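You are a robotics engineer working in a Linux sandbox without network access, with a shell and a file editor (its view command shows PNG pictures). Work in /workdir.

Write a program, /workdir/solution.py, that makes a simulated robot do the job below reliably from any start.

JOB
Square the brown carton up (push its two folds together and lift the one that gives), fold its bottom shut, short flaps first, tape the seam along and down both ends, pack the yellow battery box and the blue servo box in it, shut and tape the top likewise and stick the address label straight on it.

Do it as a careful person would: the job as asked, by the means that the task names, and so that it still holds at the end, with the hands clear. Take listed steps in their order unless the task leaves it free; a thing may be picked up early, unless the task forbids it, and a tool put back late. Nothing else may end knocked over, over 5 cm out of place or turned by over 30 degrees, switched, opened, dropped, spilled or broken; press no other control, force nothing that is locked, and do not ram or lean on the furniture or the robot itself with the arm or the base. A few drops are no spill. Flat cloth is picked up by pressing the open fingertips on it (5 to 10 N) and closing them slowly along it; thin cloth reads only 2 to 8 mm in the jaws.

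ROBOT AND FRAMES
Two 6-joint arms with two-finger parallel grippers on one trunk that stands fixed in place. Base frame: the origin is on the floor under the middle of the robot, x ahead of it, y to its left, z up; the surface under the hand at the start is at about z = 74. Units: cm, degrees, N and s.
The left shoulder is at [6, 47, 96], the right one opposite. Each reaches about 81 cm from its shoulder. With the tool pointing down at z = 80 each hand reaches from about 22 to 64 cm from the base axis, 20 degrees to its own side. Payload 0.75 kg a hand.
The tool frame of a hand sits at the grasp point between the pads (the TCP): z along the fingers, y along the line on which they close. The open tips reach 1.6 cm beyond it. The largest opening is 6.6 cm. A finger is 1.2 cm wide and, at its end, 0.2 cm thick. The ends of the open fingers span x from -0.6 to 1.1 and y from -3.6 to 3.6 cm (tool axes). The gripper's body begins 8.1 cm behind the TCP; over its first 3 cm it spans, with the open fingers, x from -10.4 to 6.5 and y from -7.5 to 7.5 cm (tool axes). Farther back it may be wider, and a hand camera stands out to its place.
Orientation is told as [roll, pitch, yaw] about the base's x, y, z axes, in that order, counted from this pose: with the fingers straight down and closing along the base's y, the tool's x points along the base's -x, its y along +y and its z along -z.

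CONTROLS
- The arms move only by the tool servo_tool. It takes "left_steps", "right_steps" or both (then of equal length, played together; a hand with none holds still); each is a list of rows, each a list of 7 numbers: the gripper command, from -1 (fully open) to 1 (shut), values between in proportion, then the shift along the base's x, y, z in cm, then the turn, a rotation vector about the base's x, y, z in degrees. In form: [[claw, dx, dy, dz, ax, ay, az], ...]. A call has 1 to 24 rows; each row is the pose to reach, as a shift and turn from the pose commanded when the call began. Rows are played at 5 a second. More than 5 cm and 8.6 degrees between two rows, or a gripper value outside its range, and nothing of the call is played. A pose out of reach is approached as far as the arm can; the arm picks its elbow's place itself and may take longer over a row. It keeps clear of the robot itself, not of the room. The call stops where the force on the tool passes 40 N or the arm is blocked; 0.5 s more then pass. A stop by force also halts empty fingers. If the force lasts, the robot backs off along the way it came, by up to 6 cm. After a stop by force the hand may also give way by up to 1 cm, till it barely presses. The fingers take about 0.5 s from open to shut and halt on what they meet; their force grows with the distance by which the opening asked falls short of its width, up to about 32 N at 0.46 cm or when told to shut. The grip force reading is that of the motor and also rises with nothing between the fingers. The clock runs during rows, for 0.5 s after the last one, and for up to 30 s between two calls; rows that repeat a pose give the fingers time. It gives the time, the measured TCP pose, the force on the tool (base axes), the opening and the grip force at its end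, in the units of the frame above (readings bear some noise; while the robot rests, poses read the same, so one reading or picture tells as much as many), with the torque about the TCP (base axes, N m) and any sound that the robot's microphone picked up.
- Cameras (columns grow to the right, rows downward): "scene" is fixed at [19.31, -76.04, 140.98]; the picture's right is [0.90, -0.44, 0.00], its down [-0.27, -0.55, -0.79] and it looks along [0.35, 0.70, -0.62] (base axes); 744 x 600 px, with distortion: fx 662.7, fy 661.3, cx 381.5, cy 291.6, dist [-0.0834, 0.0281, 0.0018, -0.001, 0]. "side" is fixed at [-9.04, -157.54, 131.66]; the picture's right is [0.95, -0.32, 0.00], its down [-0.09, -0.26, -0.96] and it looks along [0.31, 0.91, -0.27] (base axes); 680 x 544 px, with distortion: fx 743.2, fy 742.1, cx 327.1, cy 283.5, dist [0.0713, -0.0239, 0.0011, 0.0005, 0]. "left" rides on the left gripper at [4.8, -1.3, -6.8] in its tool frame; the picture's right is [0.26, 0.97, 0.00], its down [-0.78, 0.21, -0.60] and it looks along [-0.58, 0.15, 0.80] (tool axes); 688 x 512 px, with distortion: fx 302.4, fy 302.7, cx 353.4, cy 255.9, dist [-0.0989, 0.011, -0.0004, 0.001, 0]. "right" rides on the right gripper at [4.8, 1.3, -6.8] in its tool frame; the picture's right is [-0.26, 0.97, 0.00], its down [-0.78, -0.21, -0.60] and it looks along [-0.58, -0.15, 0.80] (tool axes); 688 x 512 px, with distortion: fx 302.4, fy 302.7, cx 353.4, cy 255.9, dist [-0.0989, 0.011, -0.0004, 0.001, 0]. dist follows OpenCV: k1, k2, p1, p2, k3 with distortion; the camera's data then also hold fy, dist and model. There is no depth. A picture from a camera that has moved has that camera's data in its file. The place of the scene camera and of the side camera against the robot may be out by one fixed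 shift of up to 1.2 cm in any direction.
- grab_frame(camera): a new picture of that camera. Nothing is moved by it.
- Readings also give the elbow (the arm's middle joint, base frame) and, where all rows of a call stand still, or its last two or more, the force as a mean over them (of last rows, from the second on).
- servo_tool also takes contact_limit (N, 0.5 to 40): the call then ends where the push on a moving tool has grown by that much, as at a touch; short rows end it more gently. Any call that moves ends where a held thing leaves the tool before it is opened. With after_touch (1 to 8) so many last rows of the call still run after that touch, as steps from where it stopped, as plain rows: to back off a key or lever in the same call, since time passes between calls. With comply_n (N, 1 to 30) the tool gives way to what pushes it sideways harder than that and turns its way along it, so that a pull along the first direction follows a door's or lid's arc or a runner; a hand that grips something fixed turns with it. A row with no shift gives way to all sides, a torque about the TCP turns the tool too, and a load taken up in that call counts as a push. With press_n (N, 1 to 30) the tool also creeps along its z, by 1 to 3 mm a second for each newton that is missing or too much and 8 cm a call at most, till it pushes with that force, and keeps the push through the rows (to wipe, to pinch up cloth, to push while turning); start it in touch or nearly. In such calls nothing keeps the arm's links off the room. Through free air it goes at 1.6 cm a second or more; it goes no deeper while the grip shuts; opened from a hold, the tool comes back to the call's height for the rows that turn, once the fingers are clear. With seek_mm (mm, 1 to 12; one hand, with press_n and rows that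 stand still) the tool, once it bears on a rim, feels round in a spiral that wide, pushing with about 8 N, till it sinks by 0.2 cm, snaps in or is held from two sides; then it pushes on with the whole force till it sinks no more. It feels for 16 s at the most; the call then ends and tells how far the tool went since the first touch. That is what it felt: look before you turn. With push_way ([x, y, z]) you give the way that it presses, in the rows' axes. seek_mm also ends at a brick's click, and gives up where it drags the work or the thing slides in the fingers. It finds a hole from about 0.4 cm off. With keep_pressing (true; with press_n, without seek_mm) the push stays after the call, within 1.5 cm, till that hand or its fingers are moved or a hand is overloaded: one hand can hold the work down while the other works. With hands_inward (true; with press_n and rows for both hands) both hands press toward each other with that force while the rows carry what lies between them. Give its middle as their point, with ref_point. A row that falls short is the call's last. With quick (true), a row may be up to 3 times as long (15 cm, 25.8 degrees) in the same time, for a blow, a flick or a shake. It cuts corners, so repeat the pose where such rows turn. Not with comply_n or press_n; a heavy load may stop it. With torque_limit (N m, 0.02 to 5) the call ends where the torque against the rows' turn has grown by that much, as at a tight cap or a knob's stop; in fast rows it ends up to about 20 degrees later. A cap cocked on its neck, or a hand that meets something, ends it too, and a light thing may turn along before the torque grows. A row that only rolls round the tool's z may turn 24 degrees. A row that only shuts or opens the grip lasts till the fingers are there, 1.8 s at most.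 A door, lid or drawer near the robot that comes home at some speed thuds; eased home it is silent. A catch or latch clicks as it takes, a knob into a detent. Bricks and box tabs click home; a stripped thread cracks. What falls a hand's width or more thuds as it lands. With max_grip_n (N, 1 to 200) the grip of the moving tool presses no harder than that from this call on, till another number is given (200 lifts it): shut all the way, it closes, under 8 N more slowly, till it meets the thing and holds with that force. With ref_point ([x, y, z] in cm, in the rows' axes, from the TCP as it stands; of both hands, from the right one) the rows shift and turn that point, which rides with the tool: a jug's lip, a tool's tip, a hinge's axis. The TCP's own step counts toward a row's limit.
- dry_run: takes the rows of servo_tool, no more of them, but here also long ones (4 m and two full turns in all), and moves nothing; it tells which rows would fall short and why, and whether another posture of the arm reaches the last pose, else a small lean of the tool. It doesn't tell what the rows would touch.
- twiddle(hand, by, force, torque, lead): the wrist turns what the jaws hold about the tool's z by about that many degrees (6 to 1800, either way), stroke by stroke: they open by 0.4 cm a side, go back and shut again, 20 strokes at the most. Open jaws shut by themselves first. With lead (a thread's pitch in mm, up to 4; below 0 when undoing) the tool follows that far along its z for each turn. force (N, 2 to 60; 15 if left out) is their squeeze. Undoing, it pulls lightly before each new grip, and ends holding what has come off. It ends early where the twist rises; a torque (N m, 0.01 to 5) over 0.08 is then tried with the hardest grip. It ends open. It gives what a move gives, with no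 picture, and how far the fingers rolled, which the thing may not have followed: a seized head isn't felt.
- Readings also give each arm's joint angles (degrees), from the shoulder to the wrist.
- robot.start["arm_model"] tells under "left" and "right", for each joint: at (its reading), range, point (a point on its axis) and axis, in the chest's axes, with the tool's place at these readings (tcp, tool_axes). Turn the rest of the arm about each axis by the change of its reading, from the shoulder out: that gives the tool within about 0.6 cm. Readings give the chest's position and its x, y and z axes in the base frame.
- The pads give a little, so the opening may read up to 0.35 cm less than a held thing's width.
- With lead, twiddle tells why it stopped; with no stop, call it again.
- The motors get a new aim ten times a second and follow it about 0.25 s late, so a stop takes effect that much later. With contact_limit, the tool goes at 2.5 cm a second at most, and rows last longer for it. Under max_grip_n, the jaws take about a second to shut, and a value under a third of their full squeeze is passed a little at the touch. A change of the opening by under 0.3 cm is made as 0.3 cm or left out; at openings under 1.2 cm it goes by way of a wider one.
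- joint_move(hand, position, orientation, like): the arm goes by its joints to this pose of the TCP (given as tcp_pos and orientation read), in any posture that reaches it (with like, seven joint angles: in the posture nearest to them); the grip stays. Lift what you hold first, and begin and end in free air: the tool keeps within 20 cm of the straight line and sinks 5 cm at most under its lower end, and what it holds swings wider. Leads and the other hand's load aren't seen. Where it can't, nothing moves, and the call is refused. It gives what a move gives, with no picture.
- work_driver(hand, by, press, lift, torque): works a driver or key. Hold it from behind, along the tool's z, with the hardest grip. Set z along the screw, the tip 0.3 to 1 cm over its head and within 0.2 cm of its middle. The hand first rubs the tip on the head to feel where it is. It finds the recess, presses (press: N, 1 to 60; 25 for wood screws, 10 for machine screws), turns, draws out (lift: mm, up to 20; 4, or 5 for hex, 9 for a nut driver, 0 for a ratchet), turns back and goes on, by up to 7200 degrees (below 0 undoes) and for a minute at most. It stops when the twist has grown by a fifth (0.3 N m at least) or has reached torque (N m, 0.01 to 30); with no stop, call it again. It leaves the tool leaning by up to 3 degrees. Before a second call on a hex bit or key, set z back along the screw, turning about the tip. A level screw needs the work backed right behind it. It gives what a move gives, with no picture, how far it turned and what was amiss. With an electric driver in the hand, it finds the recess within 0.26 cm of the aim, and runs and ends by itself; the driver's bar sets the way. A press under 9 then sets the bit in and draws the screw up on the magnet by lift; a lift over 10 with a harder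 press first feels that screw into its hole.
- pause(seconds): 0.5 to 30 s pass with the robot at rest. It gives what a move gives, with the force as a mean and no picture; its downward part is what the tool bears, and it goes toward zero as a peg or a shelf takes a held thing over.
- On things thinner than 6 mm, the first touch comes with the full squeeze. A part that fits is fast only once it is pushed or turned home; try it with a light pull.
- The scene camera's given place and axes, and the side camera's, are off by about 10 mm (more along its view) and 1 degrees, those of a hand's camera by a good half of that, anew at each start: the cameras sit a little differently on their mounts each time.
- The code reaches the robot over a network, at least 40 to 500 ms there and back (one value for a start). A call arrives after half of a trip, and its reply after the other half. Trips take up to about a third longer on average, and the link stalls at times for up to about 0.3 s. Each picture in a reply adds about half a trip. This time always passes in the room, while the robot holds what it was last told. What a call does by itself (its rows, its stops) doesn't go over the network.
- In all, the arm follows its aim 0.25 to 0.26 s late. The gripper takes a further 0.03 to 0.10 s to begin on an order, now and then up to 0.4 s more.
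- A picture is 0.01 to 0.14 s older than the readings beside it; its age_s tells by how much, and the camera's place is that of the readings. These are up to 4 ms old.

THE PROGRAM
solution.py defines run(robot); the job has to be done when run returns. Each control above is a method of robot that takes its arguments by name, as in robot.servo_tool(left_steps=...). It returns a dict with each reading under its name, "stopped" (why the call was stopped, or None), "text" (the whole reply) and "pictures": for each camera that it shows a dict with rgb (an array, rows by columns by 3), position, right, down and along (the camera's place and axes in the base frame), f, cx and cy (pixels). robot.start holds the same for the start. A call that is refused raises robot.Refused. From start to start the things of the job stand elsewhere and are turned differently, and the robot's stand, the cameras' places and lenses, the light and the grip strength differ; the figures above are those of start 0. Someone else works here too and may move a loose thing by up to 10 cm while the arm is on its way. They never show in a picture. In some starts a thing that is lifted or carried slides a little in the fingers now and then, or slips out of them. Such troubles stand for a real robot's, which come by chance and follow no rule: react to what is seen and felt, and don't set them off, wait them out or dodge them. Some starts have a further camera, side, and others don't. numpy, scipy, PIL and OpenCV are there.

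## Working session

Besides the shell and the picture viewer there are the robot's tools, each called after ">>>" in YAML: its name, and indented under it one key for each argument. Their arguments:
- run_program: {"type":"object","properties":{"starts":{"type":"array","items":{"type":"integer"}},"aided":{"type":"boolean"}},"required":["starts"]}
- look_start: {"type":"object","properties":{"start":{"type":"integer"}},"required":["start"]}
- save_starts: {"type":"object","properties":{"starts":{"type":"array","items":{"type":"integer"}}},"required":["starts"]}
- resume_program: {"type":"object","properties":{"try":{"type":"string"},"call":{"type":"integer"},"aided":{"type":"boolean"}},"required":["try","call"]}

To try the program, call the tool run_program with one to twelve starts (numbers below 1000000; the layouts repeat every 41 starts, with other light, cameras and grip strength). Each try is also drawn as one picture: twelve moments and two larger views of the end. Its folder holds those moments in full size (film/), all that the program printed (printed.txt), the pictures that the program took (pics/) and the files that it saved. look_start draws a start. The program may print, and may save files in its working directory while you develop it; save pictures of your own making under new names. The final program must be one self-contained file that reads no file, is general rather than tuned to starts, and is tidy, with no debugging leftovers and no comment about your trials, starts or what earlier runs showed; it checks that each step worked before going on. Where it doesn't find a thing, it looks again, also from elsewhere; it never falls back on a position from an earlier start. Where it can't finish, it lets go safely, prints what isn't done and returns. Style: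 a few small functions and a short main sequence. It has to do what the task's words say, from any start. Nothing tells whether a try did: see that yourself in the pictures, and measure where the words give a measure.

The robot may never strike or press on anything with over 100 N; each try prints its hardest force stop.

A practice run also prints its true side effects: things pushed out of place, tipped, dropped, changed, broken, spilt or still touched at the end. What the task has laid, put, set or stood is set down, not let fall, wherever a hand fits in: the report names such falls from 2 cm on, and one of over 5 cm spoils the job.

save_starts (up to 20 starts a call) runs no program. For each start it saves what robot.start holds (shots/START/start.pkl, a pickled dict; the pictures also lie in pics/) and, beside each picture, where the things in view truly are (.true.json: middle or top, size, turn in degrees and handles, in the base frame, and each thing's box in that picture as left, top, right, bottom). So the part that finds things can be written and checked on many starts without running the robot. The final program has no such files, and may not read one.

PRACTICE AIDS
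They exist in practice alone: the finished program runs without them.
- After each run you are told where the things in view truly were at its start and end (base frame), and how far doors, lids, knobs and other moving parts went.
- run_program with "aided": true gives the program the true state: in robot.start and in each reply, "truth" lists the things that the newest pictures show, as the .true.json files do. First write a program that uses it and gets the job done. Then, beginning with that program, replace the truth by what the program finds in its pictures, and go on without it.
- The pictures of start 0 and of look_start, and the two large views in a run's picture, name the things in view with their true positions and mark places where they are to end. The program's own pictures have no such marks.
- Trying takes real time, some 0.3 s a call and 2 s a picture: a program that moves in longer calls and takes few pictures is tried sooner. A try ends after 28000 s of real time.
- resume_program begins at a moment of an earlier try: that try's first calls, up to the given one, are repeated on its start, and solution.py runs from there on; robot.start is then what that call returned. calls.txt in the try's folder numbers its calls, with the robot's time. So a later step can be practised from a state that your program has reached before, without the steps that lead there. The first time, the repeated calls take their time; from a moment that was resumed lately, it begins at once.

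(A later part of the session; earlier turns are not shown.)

```bash
cd /workdir && cat src/f_square.py src/k_main.py src/z_dev.py
```

```text
# ---------------------------------------------------------------- squaring the carton up

MOUTH = HEIGHT / 2 + FLAP       # from the carton's middle to the ends of its long flaps


def feeder_corners(bot, pose):
    """Where the corners of the label and its feeder are, seen from a pose."""
    return Frame(pose).local(placed(FEEDER[:2], bot.places['label'][None]).reshape(-1, 3))[:, :2]


def feeder_gap(bot, poses):
    """How far the label and its feeder keep from the far side and the left end of the flat carton at each pose."""
    return np.array([(feeder_corners(bot, pose) * [-1, 1] - (LENGTH / 2, MOUTH)).max(1).min() for pose in poses])


def opening_place(bot):
    """Where both hands work well on the flat carton."""
    for shift in np.arange(0, 1.01, 0.05):
        pose = np.array([38, -8, -60]) + shift * np.array([-2.5, -10, 3])
        if feeder_gap(bot, [pose])[0] > 3:
            break
    return pose


def see_lying(bot):
    """Looks at the lying carton and notes its corner angle. Gives its frame and the angle of its nearest flap."""
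    guess, corner = Frame(bot.places['carton']), bot.corner
    make_way(bot, bot.R)
    views = look(bot, bot.R, guess.at(7 * cos(corner), 0, 7 * sin(corner)), 30 + 4 * sin(corner),
                 0.2 * guess.v - (0.6 + corner / 130) * guess.u - UP, 0.6 * guess.v - UP)
    shapes = sorted(((2, 0), (2, -25), (10, -25), (30, -25), (55, -25), (82, -25)), key=lambda s: abs(s[0] - corner))
    for reach, likely in ((2, shapes[:2]), (5, shapes)):
        fits = [fit(views, lying_carton, (*guess.pose, a, flap), (reach, reach, 2 * reach, 2 + a / 12, 2 - flap / 3),
                    1500 * reach) for a, flap in likely]
        print('   fits', *[f'{x} {s:.2f}' for x, s in fits])  #DEV
        x, score = max(fits, key=lambda f: f[1])
        tr(bot, 'seen')  #DEV
        if score > 0.7 - reach / 50:
            bot.places['carton'], bot.corner = x[:3], x[3]
            return Frame(x[:3]), x[4]
    carton, bot.corner = locate(bot, 'carton'), 2
    return carton, 0


def drag_carton(bot, carton, goal):
    """Two fingertips draw the flat carton over the table and turn it, keeping it off the feeder."""
    arm, t = bot.R, np.linspace(0, 1, 13)[:, None]
    paths = [carton.pose + t * (goal - carton.pose) - k * sin(180 * t) * [0.5, 1, 0] for k in range(7)]
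    path = max(paths, key=lambda poses: min(feeder_gap(bot, poses[2:]).min(), 1.5))
    stops = [(Frame(pose).at(12, 0, 0.2), turn(UP, pose[2] + 90) @ DOWN) for pose in path]
    p, R = stops[0]
    make_way(bot, arm)
    bot.travel({arm: (p + 12 * UP, R, OPEN)})
    bot.reach({arm: [(p + 2.5 * UP,)]})
    bot.check(bot.move(arm, p, step=0.7))
    peek(bot, 'pressed')  #DEV
    bot.check(bot.go({arm: stops}, step=1, sweep=3))
    peek(bot, 'dragged')  #DEV
    bot.check(bot.move(arm, arm.aim + 4 * UP, step=1, free=True))
    bot.places['carton'] = goal


def blade(way, dip):
    """Tool axes with the fingers pointing that way and dipped below the level, one finger under the other."""
    return tool(cos(dip) * way - sin(dip) * UP, -UP)


def lift_flap(bot, carton):
    """A right fingertip gets under the upper layer's near flap and bends it up."""
    arm, R = bot.R, blade(carton.v, 46)
    middle = R @ [0, -2, 0]         # from the lower fingertip to between the fingers
    middle = middle + bot.feel(arm, carton.at(12, -MOUTH - 0.9, 0.2) + middle)

    def at_edge(angle, lead):
        edge = carton.at(12, -HEIGHT / 2 - FLAP * cos(angle), 0.85 + FLAP * sin(angle))
        return edge + R @ [0, -lead, 0.6] + middle,

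    bot.reach({arm: [(carton.at(12, -MOUTH - 0.6, 0.55) + middle,)]}, step=0.3)
    bot.check(bot.move(arm, *at_edge(0, 0.2), step=0.3))
    peek(bot, 'at edge')  #DEV
    for angles in ([5, 10, 15], [20, 25, 30], [35, 40, 45], [50, 55]):  #DEV
        bot.check(bot.go({arm: [at_edge(a, 1.1) for a in angles]}, step=0.5))
        peek(bot, f'flap {angles[-1]}')  #DEV
    bot.check(bot.go({arm: [at_edge(a, 0) for a in (45, 30, 15)] + [(carton.at(12, -14, 2.5) + middle,)]}, step=1))
    peek(bot, 'flap off')  #DEV


def lift_fold(bot, carton, R):
    """A left fingertip gets under the left fold, swings it up and lets it down again."""
    arm = bot.L

    def under(angle, radius):
        return carton.at(LENGTH / 2 - radius * cos(angle), -3, radius * sin(angle)) + middle,

    middle = R @ [0, -OPEN / 2 - 0.3, 0]
    bot.check(bot.go({arm: [(arm.aim + 5 * UP,), (under(0, 21.8)[0] + 4 * UP, R, OPEN)]}, free=True))
    middle = middle + bot.feel(arm, *under(0, 21.8))
    bot.reach({arm: [under(0.7, 21.4)]}, step=0.3)
    peek(bot, 'ready')  #DEV
    bot.check(bot.go({arm: [under(0.8, 19.6), under(3, 18.9)]}, step=0.4))
    peek(bot, 'under')  #DEV
    bot.check(bot.go({arm: [under(a, 18.9) for a in range(5, 36, 5)]}, step=0.8))
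    peek(bot, 'lifted')  #DEV
    bot.check(bot.go({arm: [under(a, 19) for a in range(30, 0, -5)] + [under(3, 23)]}, step=1.2))
    peek(bot, 'lowered')  #DEV


def prise_open(bot, carton):
    """Lifts the left fold while the lower layer is pinned down, so that the walls keep a little apart."""
    L, R = bot.arms
    hold, left = carton.at(2, -2, 1.3), blade(heading(carton.pose[2] - 30), 47)
    bot.travel({L: (hold + 12 * UP, left, SHUT), R: (carton.at(12, -12, 12), blade(carton.v, 46), 4)})
    bot.reach({L: [(hold + 1.5 * UP,)]})
    bot.check(bot.move(L, hold - 0.5 * UP, step=0.6))
    bot.bear(L, 15)
    carton = confirm(bot, R, flat_carton, carton)
    lift_flap(bot, carton)
    bot.reach({R: [(carton.at(15, -13.5, 1.4), None, SHUT)]}, step=0.6)
    bot.check(bot.go({R: [(carton.at(15, -9, 1.2),), (carton.at(15, -9, 0.6),)]}, step=0.6))
    bot.bear(R, 16)
    peek(bot, 'pinned')  #DEV
    if R.p[2] > TABLE + 0.95:
        raise Trouble('the upper flap has not come up')
    lift_fold(bot, carton, left)
    bot.check(bot.go({R: [(carton.at(15, -9, 1.3),), (carton.at(15, -14.5, 3),)]}, step=0.8, free=True))
    peek(bot, 'out')  #DEV
    rise(bot, L, R)
    bot.corner = 9


def right_fold(carton, angle, u, up):
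    """A point near the outer edge of the right fold when the carton's corners have this angle."""
    return carton.at(LENGTH / 2 + WIDTH * cos(angle) + u, -0.5, CARD + WIDTH * sin(angle) + up)


def meet_folds(bot, carton, p, R):
    """The left fingertips come to the left fold, and the right hand to this pose. Gives the left hand's way out."""
    left = slant(heading(carton.pose[2] - 25), 42)
    stop = carton.at(-LENGTH / 2 - 0.3, -0.5, extent(left, SHUT, -UP) + 0.2)
    bot.travel({bot.L: (stop - 3 * carton.u + 13 * UP, left, SHUT), bot.R: (point(p, max(p[2] + 6, 86)), R, OPEN)})
    bot.reach({bot.L: [(stop - 2 * carton.u + UP,), (stop - 1.2 * carton.u,)], bot.R: [(p + 2 * UP,), (p,)]}, step=1.2)
    bot.check(bot.move(bot.L, stop, step=0.4))
    return {bot.L: [(stop - 5 * carton.u + 2 * UP,), (stop - 12 * carton.u + 15 * UP,)]}


def push_folds(bot, carton, corner):
    """Pushes the folds together and lifts the right one, which gives: on past square, as the walls spring back."""
    def behind(angle, push, press):
        lean = np.interp(angle, (15, 60, 95, 125), (12, 0, -25, -41))
        R, depth = turn(carton.v, lean) @ upright, min(0.9, angle / 10)
        edge = right_fold(carton, angle, CARD + depth * sin(18 - lean) - push, -depth * cos(18 - lean) - press)
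        return edge - R @ FINGER[int(R[:, 0] @ carton.u < 0)], R

    def pushing(angles):
        return {bot.R: [behind(a, np.interp(a, (10, 40, 80, 95), (1.6, 1.1, 0.9, 0.5)), np.interp(a, (10, 30), (0, 0.6)))
                        for a in angles if a > corner]}

    upright = bot.R.easier(carton.at(15, 0, 8), tool(-UP, carton.v))
    away = meet_folds(bot, carton, *behind(corner, -1.5, 0))
    bot.check(bot.go({bot.R: [behind(corner, 1.2, 0)]}, step=0.4))
    peek(bot, 'closed in')  #DEV
    for angles in ([15, 20, 30], [40, 50, 60], [70, 80], [90, 97]):  #DEV
        bot.check(bot.go(pushing(angles), step=0.7))
        peek(bot, f'at {angles[-1]}')  #DEV
    bot.check(bot.go(away))
    peek(bot, 'L away')  #DEV
    for angles in ([105, 115], [125], [130], [135]):  #DEV
        bot.check(bot.go(pushing(angles), step=0.7))
        peek(bot, f'at {angles[-1]}')  #DEV
    bot.check(bot.go({bot.R: [behind(a, 0, np.interp(a, (80, 130), (-2.5, 0))) for a in range(130, 79, -10)]}, step=1))
    peek(bot, 'back')  #DEV
    rise(bot, *bot.arms, height=96)
    bot.corner = 85


def square_up(bot):
    for _ in range(7):
        carton, goal = see_lying(bot)[0], opening_place(bot)
        if bot.corner > 66:
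            return
        if bot.corner > 5:
            push_folds(bot, carton, bot.corner)
        elif np.all(np.abs(carton.pose - goal) < (2, 2.5, 7)) and feeder_gap(bot, [carton.pose])[0] > 1.5:
            prise_open(bot, carton)
        else:
            drag_carton(bot, carton, goal)
        ck(bot, 'mid')  #DEV
    raise Trouble('the carton does not open')


# ---------------------------------------------------------------- the job

def return_gun(bot):
    slide_gun(bot, bot.places['home'])


def clear_hands(bot):
    stand_aside(bot, *bot.arms)


STEPS = [('finding the things', take_stock), ('moving the tape gun aside', park_gun),
         ('moving the boxes aside', park_boxes), ('squaring the carton up', square_up),
         ('standing it up', stand_up), ('folding the short bottom flaps', shut_short_flaps),
         ('shutting and taping the bottom', shut_and_tape), ('turning the carton over', turn_over),
         ('packing the yellow box', pack_yellow), ('packing the blue box', pack_blue),
         ('folding the short top flaps', shut_short_flaps), ('shutting and taping the top', shut_and_tape),
         ('sticking the label on', stick_label), ('putting the tape gun back', return_gun),
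         ('taking the hands away', clear_hands)]


def attempt(bot, step, tries=3):
    """Does a step, and does it again where it has not worked. Tells whether it has worked."""
    for _ in range(tries):
        try:
            step(bot)
            return True
        except (Trouble, bot.robot.Refused) as trouble:
            print(trouble)
            failed(bot)  #DEV
            for arm in bot.arms:
                with contextlib.suppress(Trouble, bot.robot.Refused):
                    withdraw(bot, arm)
    return False


def run(robot):
    bot = Bot(robot)
    for k, (_, step) in enumerate(STEPS):
        if not attempt(bot, step):
            print('Not done:', ', '.join(name for name, _ in STEPS[k:]))
            return

# ---------------------------------------------------------------- development helpers
import pickle, os, builtins, time, traceback, io
np.set_printoptions(precision=2, suppress=True, linewidth=200)
def print(*a, **k):
    with open('log.txt', 'a') as f: builtins.print(*a, file=f, **k)
TRUTH = {}
class Spy:
    def __init__(s, robot, calls=0):
        s.r, s.calls, s.start, s.Refused = robot, calls, robot.start, robot.Refused; s.see(robot.start); s.time = 0
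    def see(s, r):
        for t in r.get('truth') or []: TRUTH[t['name'].replace('brown carton ', '')] = dict(t, call=s.calls)
    def __getattr__(s, name):
        def f(**kw):
            s.calls += 1; r = getattr(s.r, name)(**kw); s.see(r); s.time = r.get('time_s', s.time)
            more = [l[:160] for l in r['text'].split('\n') if 'heard' in l or 'reach' in l or 'left the' in l or 'slid' in l]
            if r.get('stopped') or more: print(f'    ![{s.calls}]', (r.get('stopped') or '')[:90], *more)
            return r
        return f
def _plain(o, memo):
    """program objects as plain data"""
    if isinstance(o, Spy): return None
    if type(o).__name__ in ('Arm', 'Bot', 'View', 'Job', 'Carton', 'Thing', 'Frame'):
        if id(o) not in memo:
            memo[id(o)] = d = {'__c': type(o).__name__}
            d.update({k: _plain(v, memo) for k, v in o.__dict__.items() if k not in ('cache', 'reply')})
        return memo[id(o)]
    if isinstance(o, dict): return {k: _plain(v, memo) for k, v in o.items()}
    if isinstance(o, (list, tuple)): return type(o)(_plain(v, memo) for v in o)
    return o
def _alive(o, memo):
    if isinstance(o, dict) and '__c' in o:
        if id(o) not in memo:
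            memo[id(o)] = x = object.__new__(globals()[o['__c']])
            x.__dict__.update({k: _alive(v, memo) for k, v in o.items() if k != '__c'}); x.cache = {}
        return memo[id(o)]
    if isinstance(o, dict): return {k: _alive(v, memo) for k, v in o.items()}
    if isinstance(o, (list, tuple)): return type(o)(_alive(v, memo) for v in o)
    return o
def keep(tag, what):
    k = len([f for f in os.listdir('.') if f.endswith('.pk')])
    pickle.dump((_plain(what, {}), TRUTH), open(f'{k:02}_{tag}.pk', 'wb'))
def fetch(path):
    what, truth = pickle.load(open(path, 'rb')); return _alive(what, {}), truth
def shot(bot, tag, cams=('scene', 'side')):
    for c in cams:
        try: cv2.imwrite(f'{bot.robot.calls:03}_{tag}_{c}.png', bot.robot.grab_frame(camera=c)['pictures'][c]['rgb'][..., ::-1])
        except bot.robot.Refused: bot.robot.calls -= 0
def draw(v, faces, im=None):
    im = v.rgb[..., ::-1].copy() if im is None else im
    for f in faces:
        for a, b in zip(f, np.roll(f, -1, 0)):
            P = a + np.linspace(0, 1, max(2, int(np.linalg.norm(b - a) * 2)))[:, None] * (b - a)
            for u in v.project(P)[~hidden(v.p, P, faces)]: cv2.circle(im, tuple(np.round(u * 8).astype(int)), 6, (0, 160, 0), -1, cv2.LINE_AA, 3)
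    return im
def tpose(name, T=None):
    t = (T or TRUTH).get(name); return None if t is None else np.array([*t['centre'][:2], t['yaw']])
NAMES = {'carton': 'brown carton', 'gun': 'red tape gun', 'label': 'address label', 'yellow': 'yellow battery box', 'blue': 'blue servo box'}
GAUGE = [np.zeros(3)]
def mapped(p):
    g = GAUGE[0]; p = np.array(p, float); return point((turn(UP, g[2]) @ point(p, 0))[:2] + g[:2], p[2])
def gauge(bot):
    ns = [n for n in NAMES if bot.places[n] is not None and NAMES[n] in TRUTH]
    def res(g):
        GAUGE[0] = g; return np.concatenate([(mapped(TRUTH[NAMES[n]]['centre']) - bot.places[n])[:2] for n in ns])
    if ns:
        r = least_squares(res, np.zeros(3), loss='soft_l1', f_scale=0.3); GAUGE[0] = bot.gauge = r.x; print('gauge', r.x, ns, r.fun)
def versus(name, pose):
    t = TRUTH.get(NAMES[name])
    if t: print('   seen', name, pose, 'err', (pose - mapped(t['centre']))[:2], round(wrap(pose[2] - t['yaw'] - GAUGE[0][2], 180), 1), 'z', t['centre'][2])
def fm(v, n=1): return '(' + ' '.join(f'{x:.{n}f}' for x in v) + ')'
def tr(bot, tag=''):
    s = f'[{bot.robot.calls}] {tag}'; F = Frame(bot.places.get('carton', (0, 0, 0)))
    for a in bot.arms:
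        if a.p[2] < 99 and abs(a.p[1]) < 40: s += f' {a.side[0].upper()}{fm(F.local(a.p))} lag{fm(F.local(a.aim) - F.local(a.p))} F{fm(F.local(a.force) - F.local(0 * UP), 0)}'
    for n, t in sorted(TRUTH.items()):
        if 'now' in t and abs(t['now']) > 0.9 and n not in ('back wall', 'right wall') and not (getattr(bot, 'rim', 0) == UPRIGHT and 'top' not in n): s += f' {"".join(w[0] for w in n.split())}={t["now"]:.0f}'
    t = TRUTH.get('brown carton')
    if t: s += f' C{fm(mapped(t["centre"]))} {t["yaw"] + GAUGE[0][2]:.0f} t{t.get("tilt")}'
    print(s)
def glob_(p):
    import glob; return sorted(glob.glob(p))[-1]
STEP = [0]
def ck(bot, tag):
    if tag == 'mid': tag = f's{STEP[0] - 1}'
    bot.pause(); bot.calls = bot.robot.calls; keep(f'ck_{tag}_T{bot.robot.time:.1f}', bot); print('CKPT', tag, 'call', bot.calls, 'time', bot.robot.time)
def failed(bot):
    print('FAILED at', [l.split('line ')[-1].replace(', in', '') for l in traceback.format_exc().split('\n') if 'line ' in l][1:]); tr(bot); shot(bot, 'fail', ('scene', 'side', 'left', 'right'))
OLD = dict(take_stock=0, park_gun=1, park_boxes=2, squeeze2=3, standup=4, shorts2=5, gun_down=6, over=6, placed_up=7, blue=9, top_shorts=10, top_turned=10)
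def restore(robot):
    if robot.start['time_s'] < 1: return Bot(Spy(robot)), 0
    import glob
    c = [(abs(float(f.split('_T')[-1][:-3]) - robot.start['time_s']), f) for f in glob.glob('/workdir/runs/*/*_ck_*_T*.pk')]
    def miss(f): return sum(np.abs(a.q - np.delete(robot.start[a.side + '_joint angles'], 2)).sum() for a in fetch(f)[0].arms)
    path = min([f for d, f in sorted(c)[:6]], key=miss); print('from', path, robot.start['time_s'], miss(path))
    bot, T = fetch(path); TRUTH.update(T); bot.robot = Spy(robot, bot.calls); GAUGE[0] = getattr(bot, 'gauge', np.zeros(3)); bot.reply = robot.start
    for k, v in dict(heard='', taped=False, corner=2, flaps=np.zeros(4), rim=None).items():
        if not hasattr(bot, k): setattr(bot, k, v)
    if miss(path) > 1:
        bot.note(robot.start)
        for a in bot.arms: a.rest(); a.busy = False; a.grip = OPEN if a.width > 3 else SHUT
    tag = path.split('_ck_')[1].split('_T')[0]
    return bot, (OLD[tag] if tag in OLD else int(tag[1:])) + 1
def main(robot, last=14, tries=1, first=None, before=None, extra=None):
    bot, k0 = restore(robot)
    if before: before(bot)
    for k in range(k0 if first is None else first, last + 1):
        STEP[0] = k; print('==', k, STEPS[k][0], f'(t={bot.robot.time:.0f})')
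        try:
            if not attempt(bot, STEPS[k][1], tries): print('GAVE UP'); return
        except Exception: print('BUG', traceback.format_exc()); shot(bot, 'bug'); return
        ck(bot, f's{k}')
    if extra:
        try: extra(bot)
        except Exception: print('BUG', traceback.format_exc()); tr(bot); shot(bot, 'bug', ('scene', 'side', 'left', 'right'))
    print('END')
def peek(bot, tag=''):
    """fresh truth"""
    bot.robot.grab_frame(camera='scene'); tr(bot, tag)
def gt(bot, tag=''):
    """the gun's roller: aimed, by the hand's pose and by the truth"""
    bot.robot.grab_frame(camera='scene'); c, R = bot.carton, bot.R
    t = TRUTH['red tape gun']; A, r = in_hand(getattr(bot, 'seat', SEAT), ROLLER); top = np.array([0, 0, c.rim + CARD]); G0 = R.R @ A
    def res(x):
        G = spin(x) @ G0; return np.r_[(G @ [-9.33, -1.66, 0] - mapped(t['handles'][0]) + mapped(t['centre'])) / 0.07, (np.degrees(np.arccos(G[2, 2])) - t['tilt']) / 0.4, wrap(bearing(G[:, 0]) - t['yaw'] - GAUGE[0][2]) * np.hypot(*G[:2, 0]) / 0.4, x / 5]
    x = least_squares(res, np.zeros(3)).x; true = mapped(t['centre']) + spin(x) @ G0 @ (ROLLER * [1, 1, 0])
    walls = [TRUTH[n] for n in ('left wall', 'right wall')]
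    print(f'[{bot.robot.calls}] {tag} aim{fm(c.local(R.aim + R.aim_R @ r) - top)} hand{fm(c.local(R.p + R.R @ r) - top)} true{fm(c.local(true) - top)} rot{fm(G0.T @ x, 0)} F{fm(c.local(R.force) - c.local(0 * UP), 0)} w {R.width} q{fm(R.q[3:], 0)} C{fm(c.local(mapped(np.mean([w["centre"] for w in walls], 0)))[:2])} {wrap(TRUTH["brown carton"]["yaw"] + GAUGE[0][2] - c.pose[2], 180):.0f}',
          *[f'{TRUTH[n]["now"]:.0f}' for n in sorted(TRUTH) if n.startswith(('front', 'back')) and 'flap' in n])
def ct(bot, stop):
    bot.robot.grab_frame(camera='scene'); F = stop[0]; w = [mapped(TRUTH[n]['centre']) for n in ('brown carton', 'back wall', 'left wall', 'right wall')]
    print(f'[{bot.robot.calls}]', fm(stop[1:]), *[f'{a.side[0]} lag{fm(F.local(a.aim) - F.local(a.p))} rot{fm(rotvec(a.aim_R @ a.R.T), 0)} F{a.force @ F.v:.0f} q{fm(a.q[3:], 0)}' for a in bot.arms], 'C', fm(F.local(np.mean(w, 0))), 'ends', fm(F.local(w[3]) - F.local(w[2])), 'sides', fm(F.local(w[1]) - F.local(w[0])))
def bt(bot, colour, tag):
    peek(bot, tag); t = TRUTH[NAMES[colour]]; print('      box', fm(bot.carton.local(mapped(t['centre']))), round(wrap(t['yaw'] + GAUGE[0][2] - bot.carton.pose[2] - 90, 180)), t.get('tilt'), 'age', bot.robot.calls - t['call'])
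def lt(bot, tag, cams=('scene',)):
    shot(bot, tag, cams); t = TRUTH['address label']; L = bot.L
    print(f'[{bot.robot.calls}] {tag} L{fm(L.p)} lag{fm(L.aim - L.p)} F{fm(L.force, 0)} w {L.width} q{fm(L.q, 0)} label{fm(mapped(t["centre"]))} {t["yaw"] + GAUGE[0][2]:.1f} t{t.get("tilt")} age {bot.robot.calls - t["call"]}', {k: v for k, v in t.items() if k not in ('centre', 'yaw', 'tilt', 'call', 'name', 'box')})
```

```bash
cd /workdir && cat src/g_flaps.py src/h_tape.py
```

```text
# ---------------------------------------------------------------- the standing carton and its flaps

ON_FLAPS, UPRIGHT = HEIGHT + FLAP, HEIGHT + CARD        # how high its rim stands
RIGHT, FAR, LEFT, NEAR = range(4)                       # its flaps
SHORT_WAY, LONG_WAY = -56, -20      # headings at which the hands reach the short flaps well, and the long ones
HOLD, HOLD_DEPTH = (-4.5, -1.3), 4.0                    # where the left hand holds both long flaps down


def standing_carton(x, rim, taped=False):
    """x: the carton's middle, its heading, the corner angle and the angles of the four upper flaps."""
    faces = tube(x[:, 3], x[:, 4:], np.zeros(4) if rim == ON_FLAPS else None) + (rim - HEIGHT / 2) * UP
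    strip = block((LENGTH + 2 * CARD, 4.8, rim + CARD + 0.1))[:int(taped)]
    return np.concatenate([placed(faces, x), placed(strip, x)], 1)


class Carton(Frame):
    """The standing carton as it was seen."""

    def __init__(self, x, rim):
        super().__init__(x[:3])
        self.corner, self.flaps, self.rim = x[3], x[4:], rim

    def outward(self, flap):
        return heading(self.pose[2] - 90 + 180 * (flap // 2) + self.corner * (flap % 2))

    def on_flap(self, flap, angle, radius, along=0.0, gap=0.0):
        """A point on a flap's outer face, or off it by a gap, when the flap is folded in by that angle."""
        out, (size, height) = self.outward(flap), ((WIDTH, self.rim), (LENGTH, self.rim - CARD))[flap % 2]
        hinge = self.at(0, 0, height) + size / 2 * np.cross(self.outward((flap + 1) % 4), UP)
        return (hinge + along * np.cross(UP, out) + radius * (cos(angle) * UP - sin(angle) * out)
                + (CARD + gap) * (cos(angle) * out + sin(angle) * UP))

    def touching(self, flap, angle, radius, R, opening, along=0.0, gap=0.0):
        """The pose in which a hand's fingertips are at that point."""
        inward = -cos(angle) * self.outward(flap) - sin(angle) * UP
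        return self.on_flap(flap, angle, radius, along, gap + extent(R, opening, inward)), R, opening


def read_flaps(views, shape, x, flaps):
    """Tries each of these flaps at all angles, and keeps the one that the pictures bear out best."""
    def merit(x):
        score, count = agreement(views, shape, x, 1)
        return (score(x[None], 2)[0] - 0.45) * count

    for flap in flaps:
        angles = range(-12, 116, 3) if flap in (NEAR, FAR) else range(-21 if flap == LEFT else -12, 92, 3)
        x = max([x] + [np.where(np.arange(8) == 4 + flap, angle, x) for angle in angles], key=merit)
    return x


def see_standing(bot):
    """Looks at the standing carton, and at those of its upper flaps that show."""
    def shape(x):
        return standing_carton(x, bot.rim, bot.taped)

    folded = min(bot.flaps[[RIGHT, LEFT]])
    shown = [] if bot.taped else [LEFT, RIGHT] if folded > 30 else [LEFT, RIGHT, FAR, NEAR]
    views, frame, doubt = [], Frame(bot.places['carton']), 6.0 * np.isin(range(4), shown)
    make_way(bot, bot.R)
    for reach, sights in ((1.5, [(-0.5, 0.5), (0.5, 0.6)]), (5, [(0, 1)])):
        views += look(bot, bot.R, frame.at(0, 0, bot.rim), 29, *[a * frame.u + b * frame.v - UP for a, b in sights])
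        x = fit(views, shape, np.r_[frame.pose, 90, bot.flaps], (reach, reach, 3 * reach, 3, *doubt), int(2000 * reach))[0]
        x, score = fit(views, shape, read_flaps(views, shape, x, shown if folded < 80 else []),
                       (0.3, 0.3, 1, 1, *doubt / 2), 500)
        print('   standing', x, round(score, 2))  #DEV
        tr(bot, 'seen')  #DEV
        if score > 0.68 - reach / 60:
            bot.places['carton'], bot.flaps = x[:3], x[4:].copy()
            return Carton(x, bot.rim)
    raise Trouble('the carton is not to be seen')


def work_place(bot, way):
    """Where both hands work well on the standing carton, clear of the feeder."""
    place = Frame((37, -12, LONG_WAY))
    gap = (feeder_corners(bot, place.pose) - (LENGTH / 2, WIDTH / 2)).max(1).min()
    return np.r_[place.at(0, min(0, gap - 5.5), 0)[:2], way]


def swing_up(bot, lying, flap):
    """Takes the lying carton by its upper bottom flap and swings it onto its top flaps."""
    def held(frame, v, height, dip, u=0.0):
        R = turn(frame.u, -dip) @ tool(frame.v, -UP)
        return frame.at(u, v, height) - 3 * R[:, 2], R

    def swung(tilt):
        t, ahead = min(tilt / 67, 1), -21.6 * cos(max(tilt, 67) + 42) - WIDTH / 2
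        frame = Frame(lying.pose + t * (goal - lying.pose))
        return held(frame, t * ahead - (1 - t) * HEIGHT / 2,
                    21.6 * sin(tilt + 42) + np.interp(tilt, (0, 15, 50, 67), (0, 1.2, 1.2, 0.4)),
                    np.interp(tilt, (0, 45, 65, 90), (32, 92, 105, 90)), (1 - t) * middle)

    arm, goal, middle = bot.R, work_place(bot, SHORT_WAY), WIDTH * cos(bot.corner)
    p, R = swung(0)
    edge = lying.at(middle, -HEIGHT / 2 - 5 * cos(flap), 14.4 - 5 * sin(flap))
    bot.travel({arm: (edge - 6 * R[:, 2] + 3 * UP, R, OPEN)})
    bot.reach({arm: [(edge - 4 * R[:, 2],)]})
    bot.check(bot.move(arm, p, step=1))
    pinch(bot, arm)
    peek(bot, f'pinched {arm.width} {arm.q}')  #DEV
    for tilts in ((5, 10, 15), (22, 30), (40, 50), (58, 67), (73, 79), (85, 90)):  #DEV
        bot.check(bot.go({arm: [swung(a) for a in tilts]}, step=1.2, sweep=4))
        peek(bot, f'tilt {tilts[-1]} {arm.q}')  #DEV
    bot.places['carton'], bot.rim, bot.flaps = goal, ON_FLAPS, np.array([0, 0, -15.0, 0])
    let_go(bot, arm, 4, height=101)


def stand_up(bot):
    if bot.rim is None:
        swing_up(bot, *see_lying(bot))


def astride(carton, flap, lean, tip=0.0):
    """Tool axes for fingers on both sides of a short flap, leaning outward, and by tip toward the camera."""
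    out = carton.outward(flap)
    R = tool(-cos(lean) * UP - sin(lean) * out, out if flap == NEAR else -out)
    return turn(R[:, 1], -tip) @ R


def come_down(bot, goals, height=5):
    bot.travel({arm: (p + height * UP, R, grip) for arm, (p, R, grip) in goals.items()})
    bot.reach({arm: [goal] for arm, goal in goals.items()})


def pinch(bot, arm):
    if not 0.1 < bot.grip(arm, SHUT) < 0.6:
        raise Trouble('the flap is not in the fingers')


def pushing(carton, flap, angle, gap=0.0):
    """The pose in which the outer finger's pad is on a short flap at that angle."""
    R = astride(carton, flap, 22)
    return carton.on_flap(flap, angle, 4.2 - angle / 140, gap=gap) + (2.3 if flap == FAR else -2.3) * R[:, 1], R, 4.6


def crease(bot, arm, carton, flap):
    """Squeezes a folded short flap to its wall, so that it will stay down. The fingers stay astride the wall."""
    def over(inward, depth, opening):
        return carton.on_flap(flap, 0, -depth, gap=-CARD / 2 - inward) - 1.5 * R[:, 0], R, opening

    R = astride(carton, flap, 6, 8)
    bot.check(bot.go({arm: [pushing(carton, flap, a) for a in (90, 60, 40)] + [(arm.aim + 6.5 * UP,)]}, step=1))
    bot.reach({arm: [over(0.5, -6.5, OPEN)]})
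    peek(bot, 'over')  #DEV
    bot.check(bot.move(arm, *over(0.2, 3.2, OPEN), step=0.6))
    peek(bot, 'down')  #DEV
    bot.grip(arm, 0.8, 18)
    peek(bot, f'closed {arm.width}')  #DEV
    bot.check(bot.go({arm: [over(0.2, 3.2, 2.5), over(1.9, 2.4, 4.6)]}, step=0.6))
    bot.flaps[flap] = 100


def leave_short_flaps(bot, carton, flaps):
    bot.check(bot.go({arm: [(arm.aim + 0.8 * carton.outward(flap) + UP,), (arm.aim + carton.outward(flap) + 5 * UP,)]
                      for arm, flap in flaps.items()}, step=0.7))
    rise(bot, *flaps, height=TABLE + carton.rim + FLAP + 2)
    peek(bot, 'off')  #DEV


def fold_short_flaps(bot, carton):
    """The right hand holds one short flap and the walls square while the left folds the other; then they swap."""
    def shape(angle):
        return Carton(np.r_[carton.pose, np.interp(angle, (15, 40), (carton.corner, 90)), carton.flaps], carton.rim)

    def holding(angle, opening=SHUT):
        return shape(angle).on_flap(FAR, 0, 3.5, gap=-CARD / 2), astride(shape(angle), FAR, 0), opening

    (L, R), angles, square = bot.arms, range(0, 131, 10), shape(90)
    come_down(bot, {L: pushing(carton, NEAR, min(carton.flaps[NEAR], 0), 1.5), R: holding(0, OPEN)}, 6)
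    pinch(bot, R)
    bot.check(bot.go({L: [pushing(shape(a), NEAR, a) for a in angles], R: [holding(a) for a in angles]}, step=0.5))
    peek(bot, 'near')  #DEV
    crease(bot, L, square, NEAR)
    bot.check(bot.go({R: [holding(90, 4.6), pushing(square, FAR, 0, 1)]}, step=0.7))
    bot.check(bot.go({R: [pushing(square, FAR, a) for a in angles]}, step=0.5))
    peek(bot, 'far')  #DEV
    crease(bot, R, square, FAR)
    leave_short_flaps(bot, square, {L: NEAR, R: FAR})


def refold_short_flap(bot, carton, flap):
    """Folds a short flap again that has come up too far."""
    arm, start = bot.L if flap == NEAR else bot.R, min(carton.flaps[flap], 60)
    make_way(bot, arm)
    come_down(bot, {arm: pushing(carton, flap, start, 1.5)}, 6)
    bot.check(bot.go({arm: [pushing(carton, flap, a) for a in np.linspace(start, 130, 10)]}, step=0.5))
    crease(bot, arm, carton, flap)
    leave_short_flaps(bot, carton, {arm: flap})


def shut_short_flaps(bot):
    for _ in range(4):
        carton = see_standing(bot)
        if min(carton.flaps[[NEAR, FAR]]) > 85:
            return
        carton = place_carton(bot, carton, SHORT_WAY)
        if carton.flaps[FAR] < 20:
            fold_short_flaps(bot, carton)
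        else:
            refold_short_flap(bot, carton, min(NEAR, FAR, key=lambda flap: carton.flaps[flap]))
        ck(bot, 'mid')  #DEV
    raise Trouble('the short flaps do not stay down')


def on_long_flap(carton, angle, opening=SHUT):
    """The pose in which the right hand has the right flap between its fingers, at that angle."""
    R = tool(-cos(angle) * UP - sin(angle) * carton.v, carton.v)
    return carton.on_flap(RIGHT, angle, 3.9, gap=-CARD / 2), R, opening


def take_long_flap(bot, carton):
    come_down(bot, {bot.R: on_long_flap(carton, carton.flaps[RIGHT], OPEN)}, 6)
    pinch(bot, bot.R)


def place_carton(bot, carton, way):
    """Moves the standing carton by its right flap till it is at the work place, turned that way."""
    goal = work_place(bot, way)
    for _ in range(4):
        if np.all(np.abs(carton.pose - goal) < (1.5, 1.5, 5)):
            return carton
        take_long_flap(bot, carton)
        stops = [on_long_flap(Carton(np.r_[pose, carton.corner, carton.flaps], carton.rim), carton.flaps[RIGHT] - 3)
                 for pose in np.linspace(carton.pose, goal, 5)]
        bot.check(bot.go({bot.R: [(p + 0.3 * UP, R) for p, R, _ in stops] + stops[-1:]}, step=1, sweep=3))
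        peek(bot, 'turned')  #DEV
        let_go(bot, bot.R, 4, height=TABLE + carton.rim + FLAP + 3)
        bot.places['carton'] = goal
        carton = see_standing(bot)
    raise Trouble('the carton does not follow')


def holding_down(carton, u, v, gap=0.0):
    """The pose in which the left fingertips are on the shut carton at this place."""
    R = slant(heading(carton.pose[2] - 80), 28) @ FLIP
    return carton.at(u, v, carton.rim + CARD + gap + extent(R, SHUT, -UP)), R, SHUT


def folding(carton, flap, start, R, opening, press):
    """A hand's path that folds a long flap from that angle on, and ends pressing on it."""
    def at(angle, gap):
        return carton.touching(flap, angle, np.interp(angle, (20, 80), (5.3, 4.2)), R, opening,
                               4.5 if flap == LEFT else -4.5, gap)

    return [at(start, 2.5)] + [at(a, np.interp(a, (70, 90), (-0.5, -press))) for a in np.linspace(start, 90, 11)]


def hold_flaps(bot, carton, start):
    """The left hand folds the left flap down from that angle, and goes on across the seam to hold both flaps."""
    path = folding(carton, LEFT, start, holding_down(carton, 0, 0)[1], SHUT, 0)[:-1]
    come_down(bot, {bot.L: path[0]}, 3)
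    bot.check(bot.go({bot.L: path + [holding_down(carton, *HOLD, gap) for gap in (0.5, -HOLD_DEPTH)]}, step=0.7))
    bot.L.busy = True
    peek(bot, 'L across')  #DEV


def fold_long_flaps(bot, carton):
    """Each hand folds a long flap while the other steadies the carton. The left one stays, and holds both down."""
    (L, R), astride_edge = bot.arms, blade(-carton.v, 45)
    left = [(p + OPEN / 2 * astride_edge[:, 1], astride_edge, OPEN)
            for p, _, _ in folding(carton, LEFT, min(carton.flaps[LEFT], 0), astride_edge, SHUT, 2)]
    right = folding(carton, RIGHT, min(carton.flaps[RIGHT], 0), slant(carton.v, 50), OPEN, 1.4)
    if carton.flaps[RIGHT] < 20:
        take_long_flap(bot, carton)
    come_down(bot, {L: left[0]}, 3)
    bot.check(bot.go({L: left}, step=0.7))
    peek(bot, 'L folded')  #DEV
    if carton.flaps[RIGHT] < 20:
        let_go(bot, R, 4)
        bot.check(bot.move(R, R.aim - 6 * carton.v + 2 * UP, free=True))
    come_down(bot, {R: right[0]}, 3)
    bot.check(bot.go({R: right}, step=0.7))
    peek(bot, 'R folds')  #DEV
    bot.flaps[[RIGHT, LEFT]] = 50
    bot.check(bot.go({L: left[-2:3:-1] + [(left[0][0] + 5 * UP,)]}, step=1.5, free=True))
    hold_flaps(bot, carton, 35)
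    bot.check(bot.go({R: [(R.aim + 4 * UP - 2 * carton.v,), (R.aim + 12 * UP - 10 * carton.v,)]}, free=True))


def shut_long_flaps(bot):
    """Gives the shut carton, which the left hand holds."""
    carton = see_standing(bot)
    if bot.L.busy: return carton  #DEV
    if bot.taped:
        hold_flaps(bot, carton, 70)
    else:
        fold_long_flaps(bot, place_carton(bot, carton, LONG_WAY))
        bot.flaps[[RIGHT, LEFT]] = 89
    carton = see_standing(bot)
    if min(carton.flaps[[RIGHT, LEFT]]) < 75:
        raise Trouble('the long flaps are not shut')
    return carton


# ---------------------------------------------------------------- taping

ROLLER = np.array([14.15, -5.05, 2.9])      # on the gun
ROLL = np.concatenate([ring((3.3, 0.9), 3.8, 5.4), ring((3.3, 0.9), 5.4, 5.3), ring((3.3, 0.9), 5.4, 0.5)[[6, 9, 10]]])
SEAT = np.array([45, -5, 0, 0, 0.0])        # the lifted gun swings in the fingers till it rests on the hand


def in_hand(seat, points):
    """The gun's axes and these points of it in the tool's frame; seat: its swing, its twist and its shift."""
    axes = FLIP @ DOWN @ turn(Y, seat[0]) @ turn(X, seat[1])
    return axes, (points - (-6.1, -1.7, 2) + seat[2:]) @ axes.T - 2.1 * UP


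def see_seat(bot):
    """Looks how the gun sits in the right hand."""
    view = photo(bot, bot.R)
    keep('hang', [view])  #DEV
    p, R = view.hand
    seat, score = fit([view], lambda x: np.array([p + in_hand(seat, ROLL)[1] @ R.T for seat in x]), SEAT,
                      (4, 3, 0.7, 0.15, 0.4), 4000, 0.3)
    print('   seat', seat, round(score, 2))  #DEV
    if score < 0.5 or bot.R.width < 1.6:
        raise Trouble('the gun does not sit in the hand as it should')
    return seat


def swinging(gun, angle):
    """The hand's pose when the gun is lifted by that angle with its front end on the table."""
    return (gun.at(*GUN_GRIP) + 20 * (1 - cos(angle)) * gun.u + 20 * sin(angle) * UP,
            turn(UP, gun.pose[2]) @ DOWN @ FLIP)


def lift_gun(bot):
    gun = grip_gun(bot, 180, 12)
    bot.check(bot.go({bot.R: [swinging(gun, a) for a in (15, 30, 45, 55)]}, step=1.2))
    bot.grip(bot.R, SHUT)
    bot.check(bot.move(bot.R, bot.R.aim + 13 * UP, free=True))


def lay_gun(bot):
    gun = Frame(bot.parking['gun'])
    p, R = swinging(gun, 50)
    bot.travel({bot.R: (p + 14 * UP, R, SHUT)})
    bot.reach({bot.R: [(p + 3 * UP,)]})
    bot.check(bot.go({bot.R: [swinging(gun, a) for a in (45, 30, 15, 2)]}, step=0.8))
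    let_go(bot, bot.R, 4.6)
    bot.places['gun'] = gun.pose


def rolling(carton, seat, u, up, tilt, v=0.0):
    """The hand's pose when the gun's roller is at this place from the middle of the seam, its handle tilted up."""
    axes, roller = in_hand(seat, ROLLER)
    R = turn(carton.v, tilt) @ np.column_stack([carton.u, UP, -carton.v]) @ axes.T
    return carton.at(u, v, carton.rim + CARD + up) - R @ roller, R, SHUT


def run_tape(bot, carton):
    """Rolls a strip up the far end, along the seam and down the near end, and cuts it."""
    def roll(*stops, step=0.6):
        """Tells whether tape was heard to come off the roll."""
        bot.heard = ''
        for stop in stops:  #DEV
            bot.check(bot.go({R: [rolling(carton, seat, *stop)]}, step=step, sweep=3))
            gt(bot, '')  #DEV
        return 'rip' in bot.heard

    L, R = bot.arms
    bot.carton = carton  #DEV
    bot.travel({R: rolling(carton, SEAT, 15, 7, 78, -12)})
    bot.reach({R: [rolling(carton, SEAT, 15, 5, 78)]})
    seat = see_seat(bot)
    bot.seat = seat  #DEV
    bot.reach({R: [rolling(carton, seat, 14.5, -4.2, 78)]}, step=1.5)
    u = next((u for u in (8.6, 8.0, 7.4, 6.8) if roll((u, -4.2, 78))), None)
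    if u is None:
        raise Trouble('the tape does not take hold')
    roll((u - 0.3, -3.5, 78), (u - 0.3, -1.5, 78), (u, 0.3, 78), (9.4, 1.6, 78), (8.4, 1.2, 78))
    if not roll((8.4, -1, 78), (0.5, -1, 75)):
        raise Trouble('no tape comes off along the seam')
    bot.taped, bot.flaps[[RIGHT, LEFT]] = True, 90
    bot.check(bot.go({L: [holding_down(carton, *stop) for stop in ((*HOLD, 1), (-4, 5, 1), (-1, 5.2, 1), (-1, 5.2, -3))]},
                     step=0.7))
    gt(bot, 'L aside')  #DEV
    roll((-5, -0.8, 72), (-11, -0.8, 72), (-12.5, 0.7, 72), (-13.5, 0.7, 60), (-14, 0.7, 45), (-14, 0.5, 28), step=1)
    roll((-14, -1.2, 28, 0.4), (-11.5, -1.5, 28, 0.8))
    u = next((u for u in (-9.6, -9.0) if roll((u, -1.5, 28, 0.8))), -8.4)
    roll((u, -2, 28, 0.8), (u, -4.4, 28, 0.8))
    roll((-14, -4.4, 28), (-17.5, -1, 40), (-17.5, 5, 60), step=1)
    roll((-5, 8, 78, -20), step=2.5)


def tape_leg(bot, carton, end):
    """How far down an end of the carton the strip runs unbroken from the middle of the seam."""
    make_way(bot, bot.R)
    view, = look(bot, bot.R, carton.at(end * LENGTH / 2, 0, carton.rim - 1), 23 - 2 * end,
                 0.3 * carton.v - (1.05 * end + 0.15) * carton.u - UP)
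    cv2.imwrite(f'{bot.robot.calls}_leg{end}.png', view.rgb[..., ::-1])  #DEV
    down, v = np.meshgrid(np.r_[-10:-1:0.25, 1:8:0.25], (-5, -4.5, -4, 4, 4.5, 5, -1, -0.5, 0, 0.5, 1))
    points = (carton.at(end * (LENGTH / 2 + CARD), 0, carton.rim + CARD) + v[..., None] * carton.v
              + end * np.minimum(down, 0)[..., None] * carton.u - np.maximum(down, 0)[..., None] * UP)
    colour = np.log(view.sample(cv2.GaussianBlur(view.rgb, (0, 0), 1), points) + 8.0)
    warmth = colour[..., 0] - colour[..., 2]
    step = ndimage.median_filter(np.median(warmth[6:], 0) - np.median(warmth[:6], 0), 5)
    print('   tape', end, step[::3])  #DEV
    return down[0, step < 0.15].min(initial=8)


def shut_and_tape(bot):
    if not bot.taped and min(bot.flaps) > 80:
        bot.flaps[[RIGHT, LEFT]] = 50       # let go before they were taped, they have sprung back
    if bot.L.busy: bot.flaps[[RIGHT, LEFT]] = 89  #DEV
    carton = shut_long_flaps(bot)
    ck(bot, 'mid')  #DEV
    lift_gun(bot)
    try:
        run_tape(bot, carton)
    except Trouble:
        bot.R.rest()
        bot.move(bot.R, point(bot.R.aim, 112) - 4 * carton.v, step=1.5, free=True)
        raise
    finally:
        lay_gun(bot)
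    withdraw(bot, bot.L)
    carton = see_standing(bot)
    leg = min(tape_leg(bot, carton, end) for end in (1, -1))
    if leg < 4:
        bot.taped = leg > -9
        raise Trouble('the tape does not run along the seam and down both ends')
```

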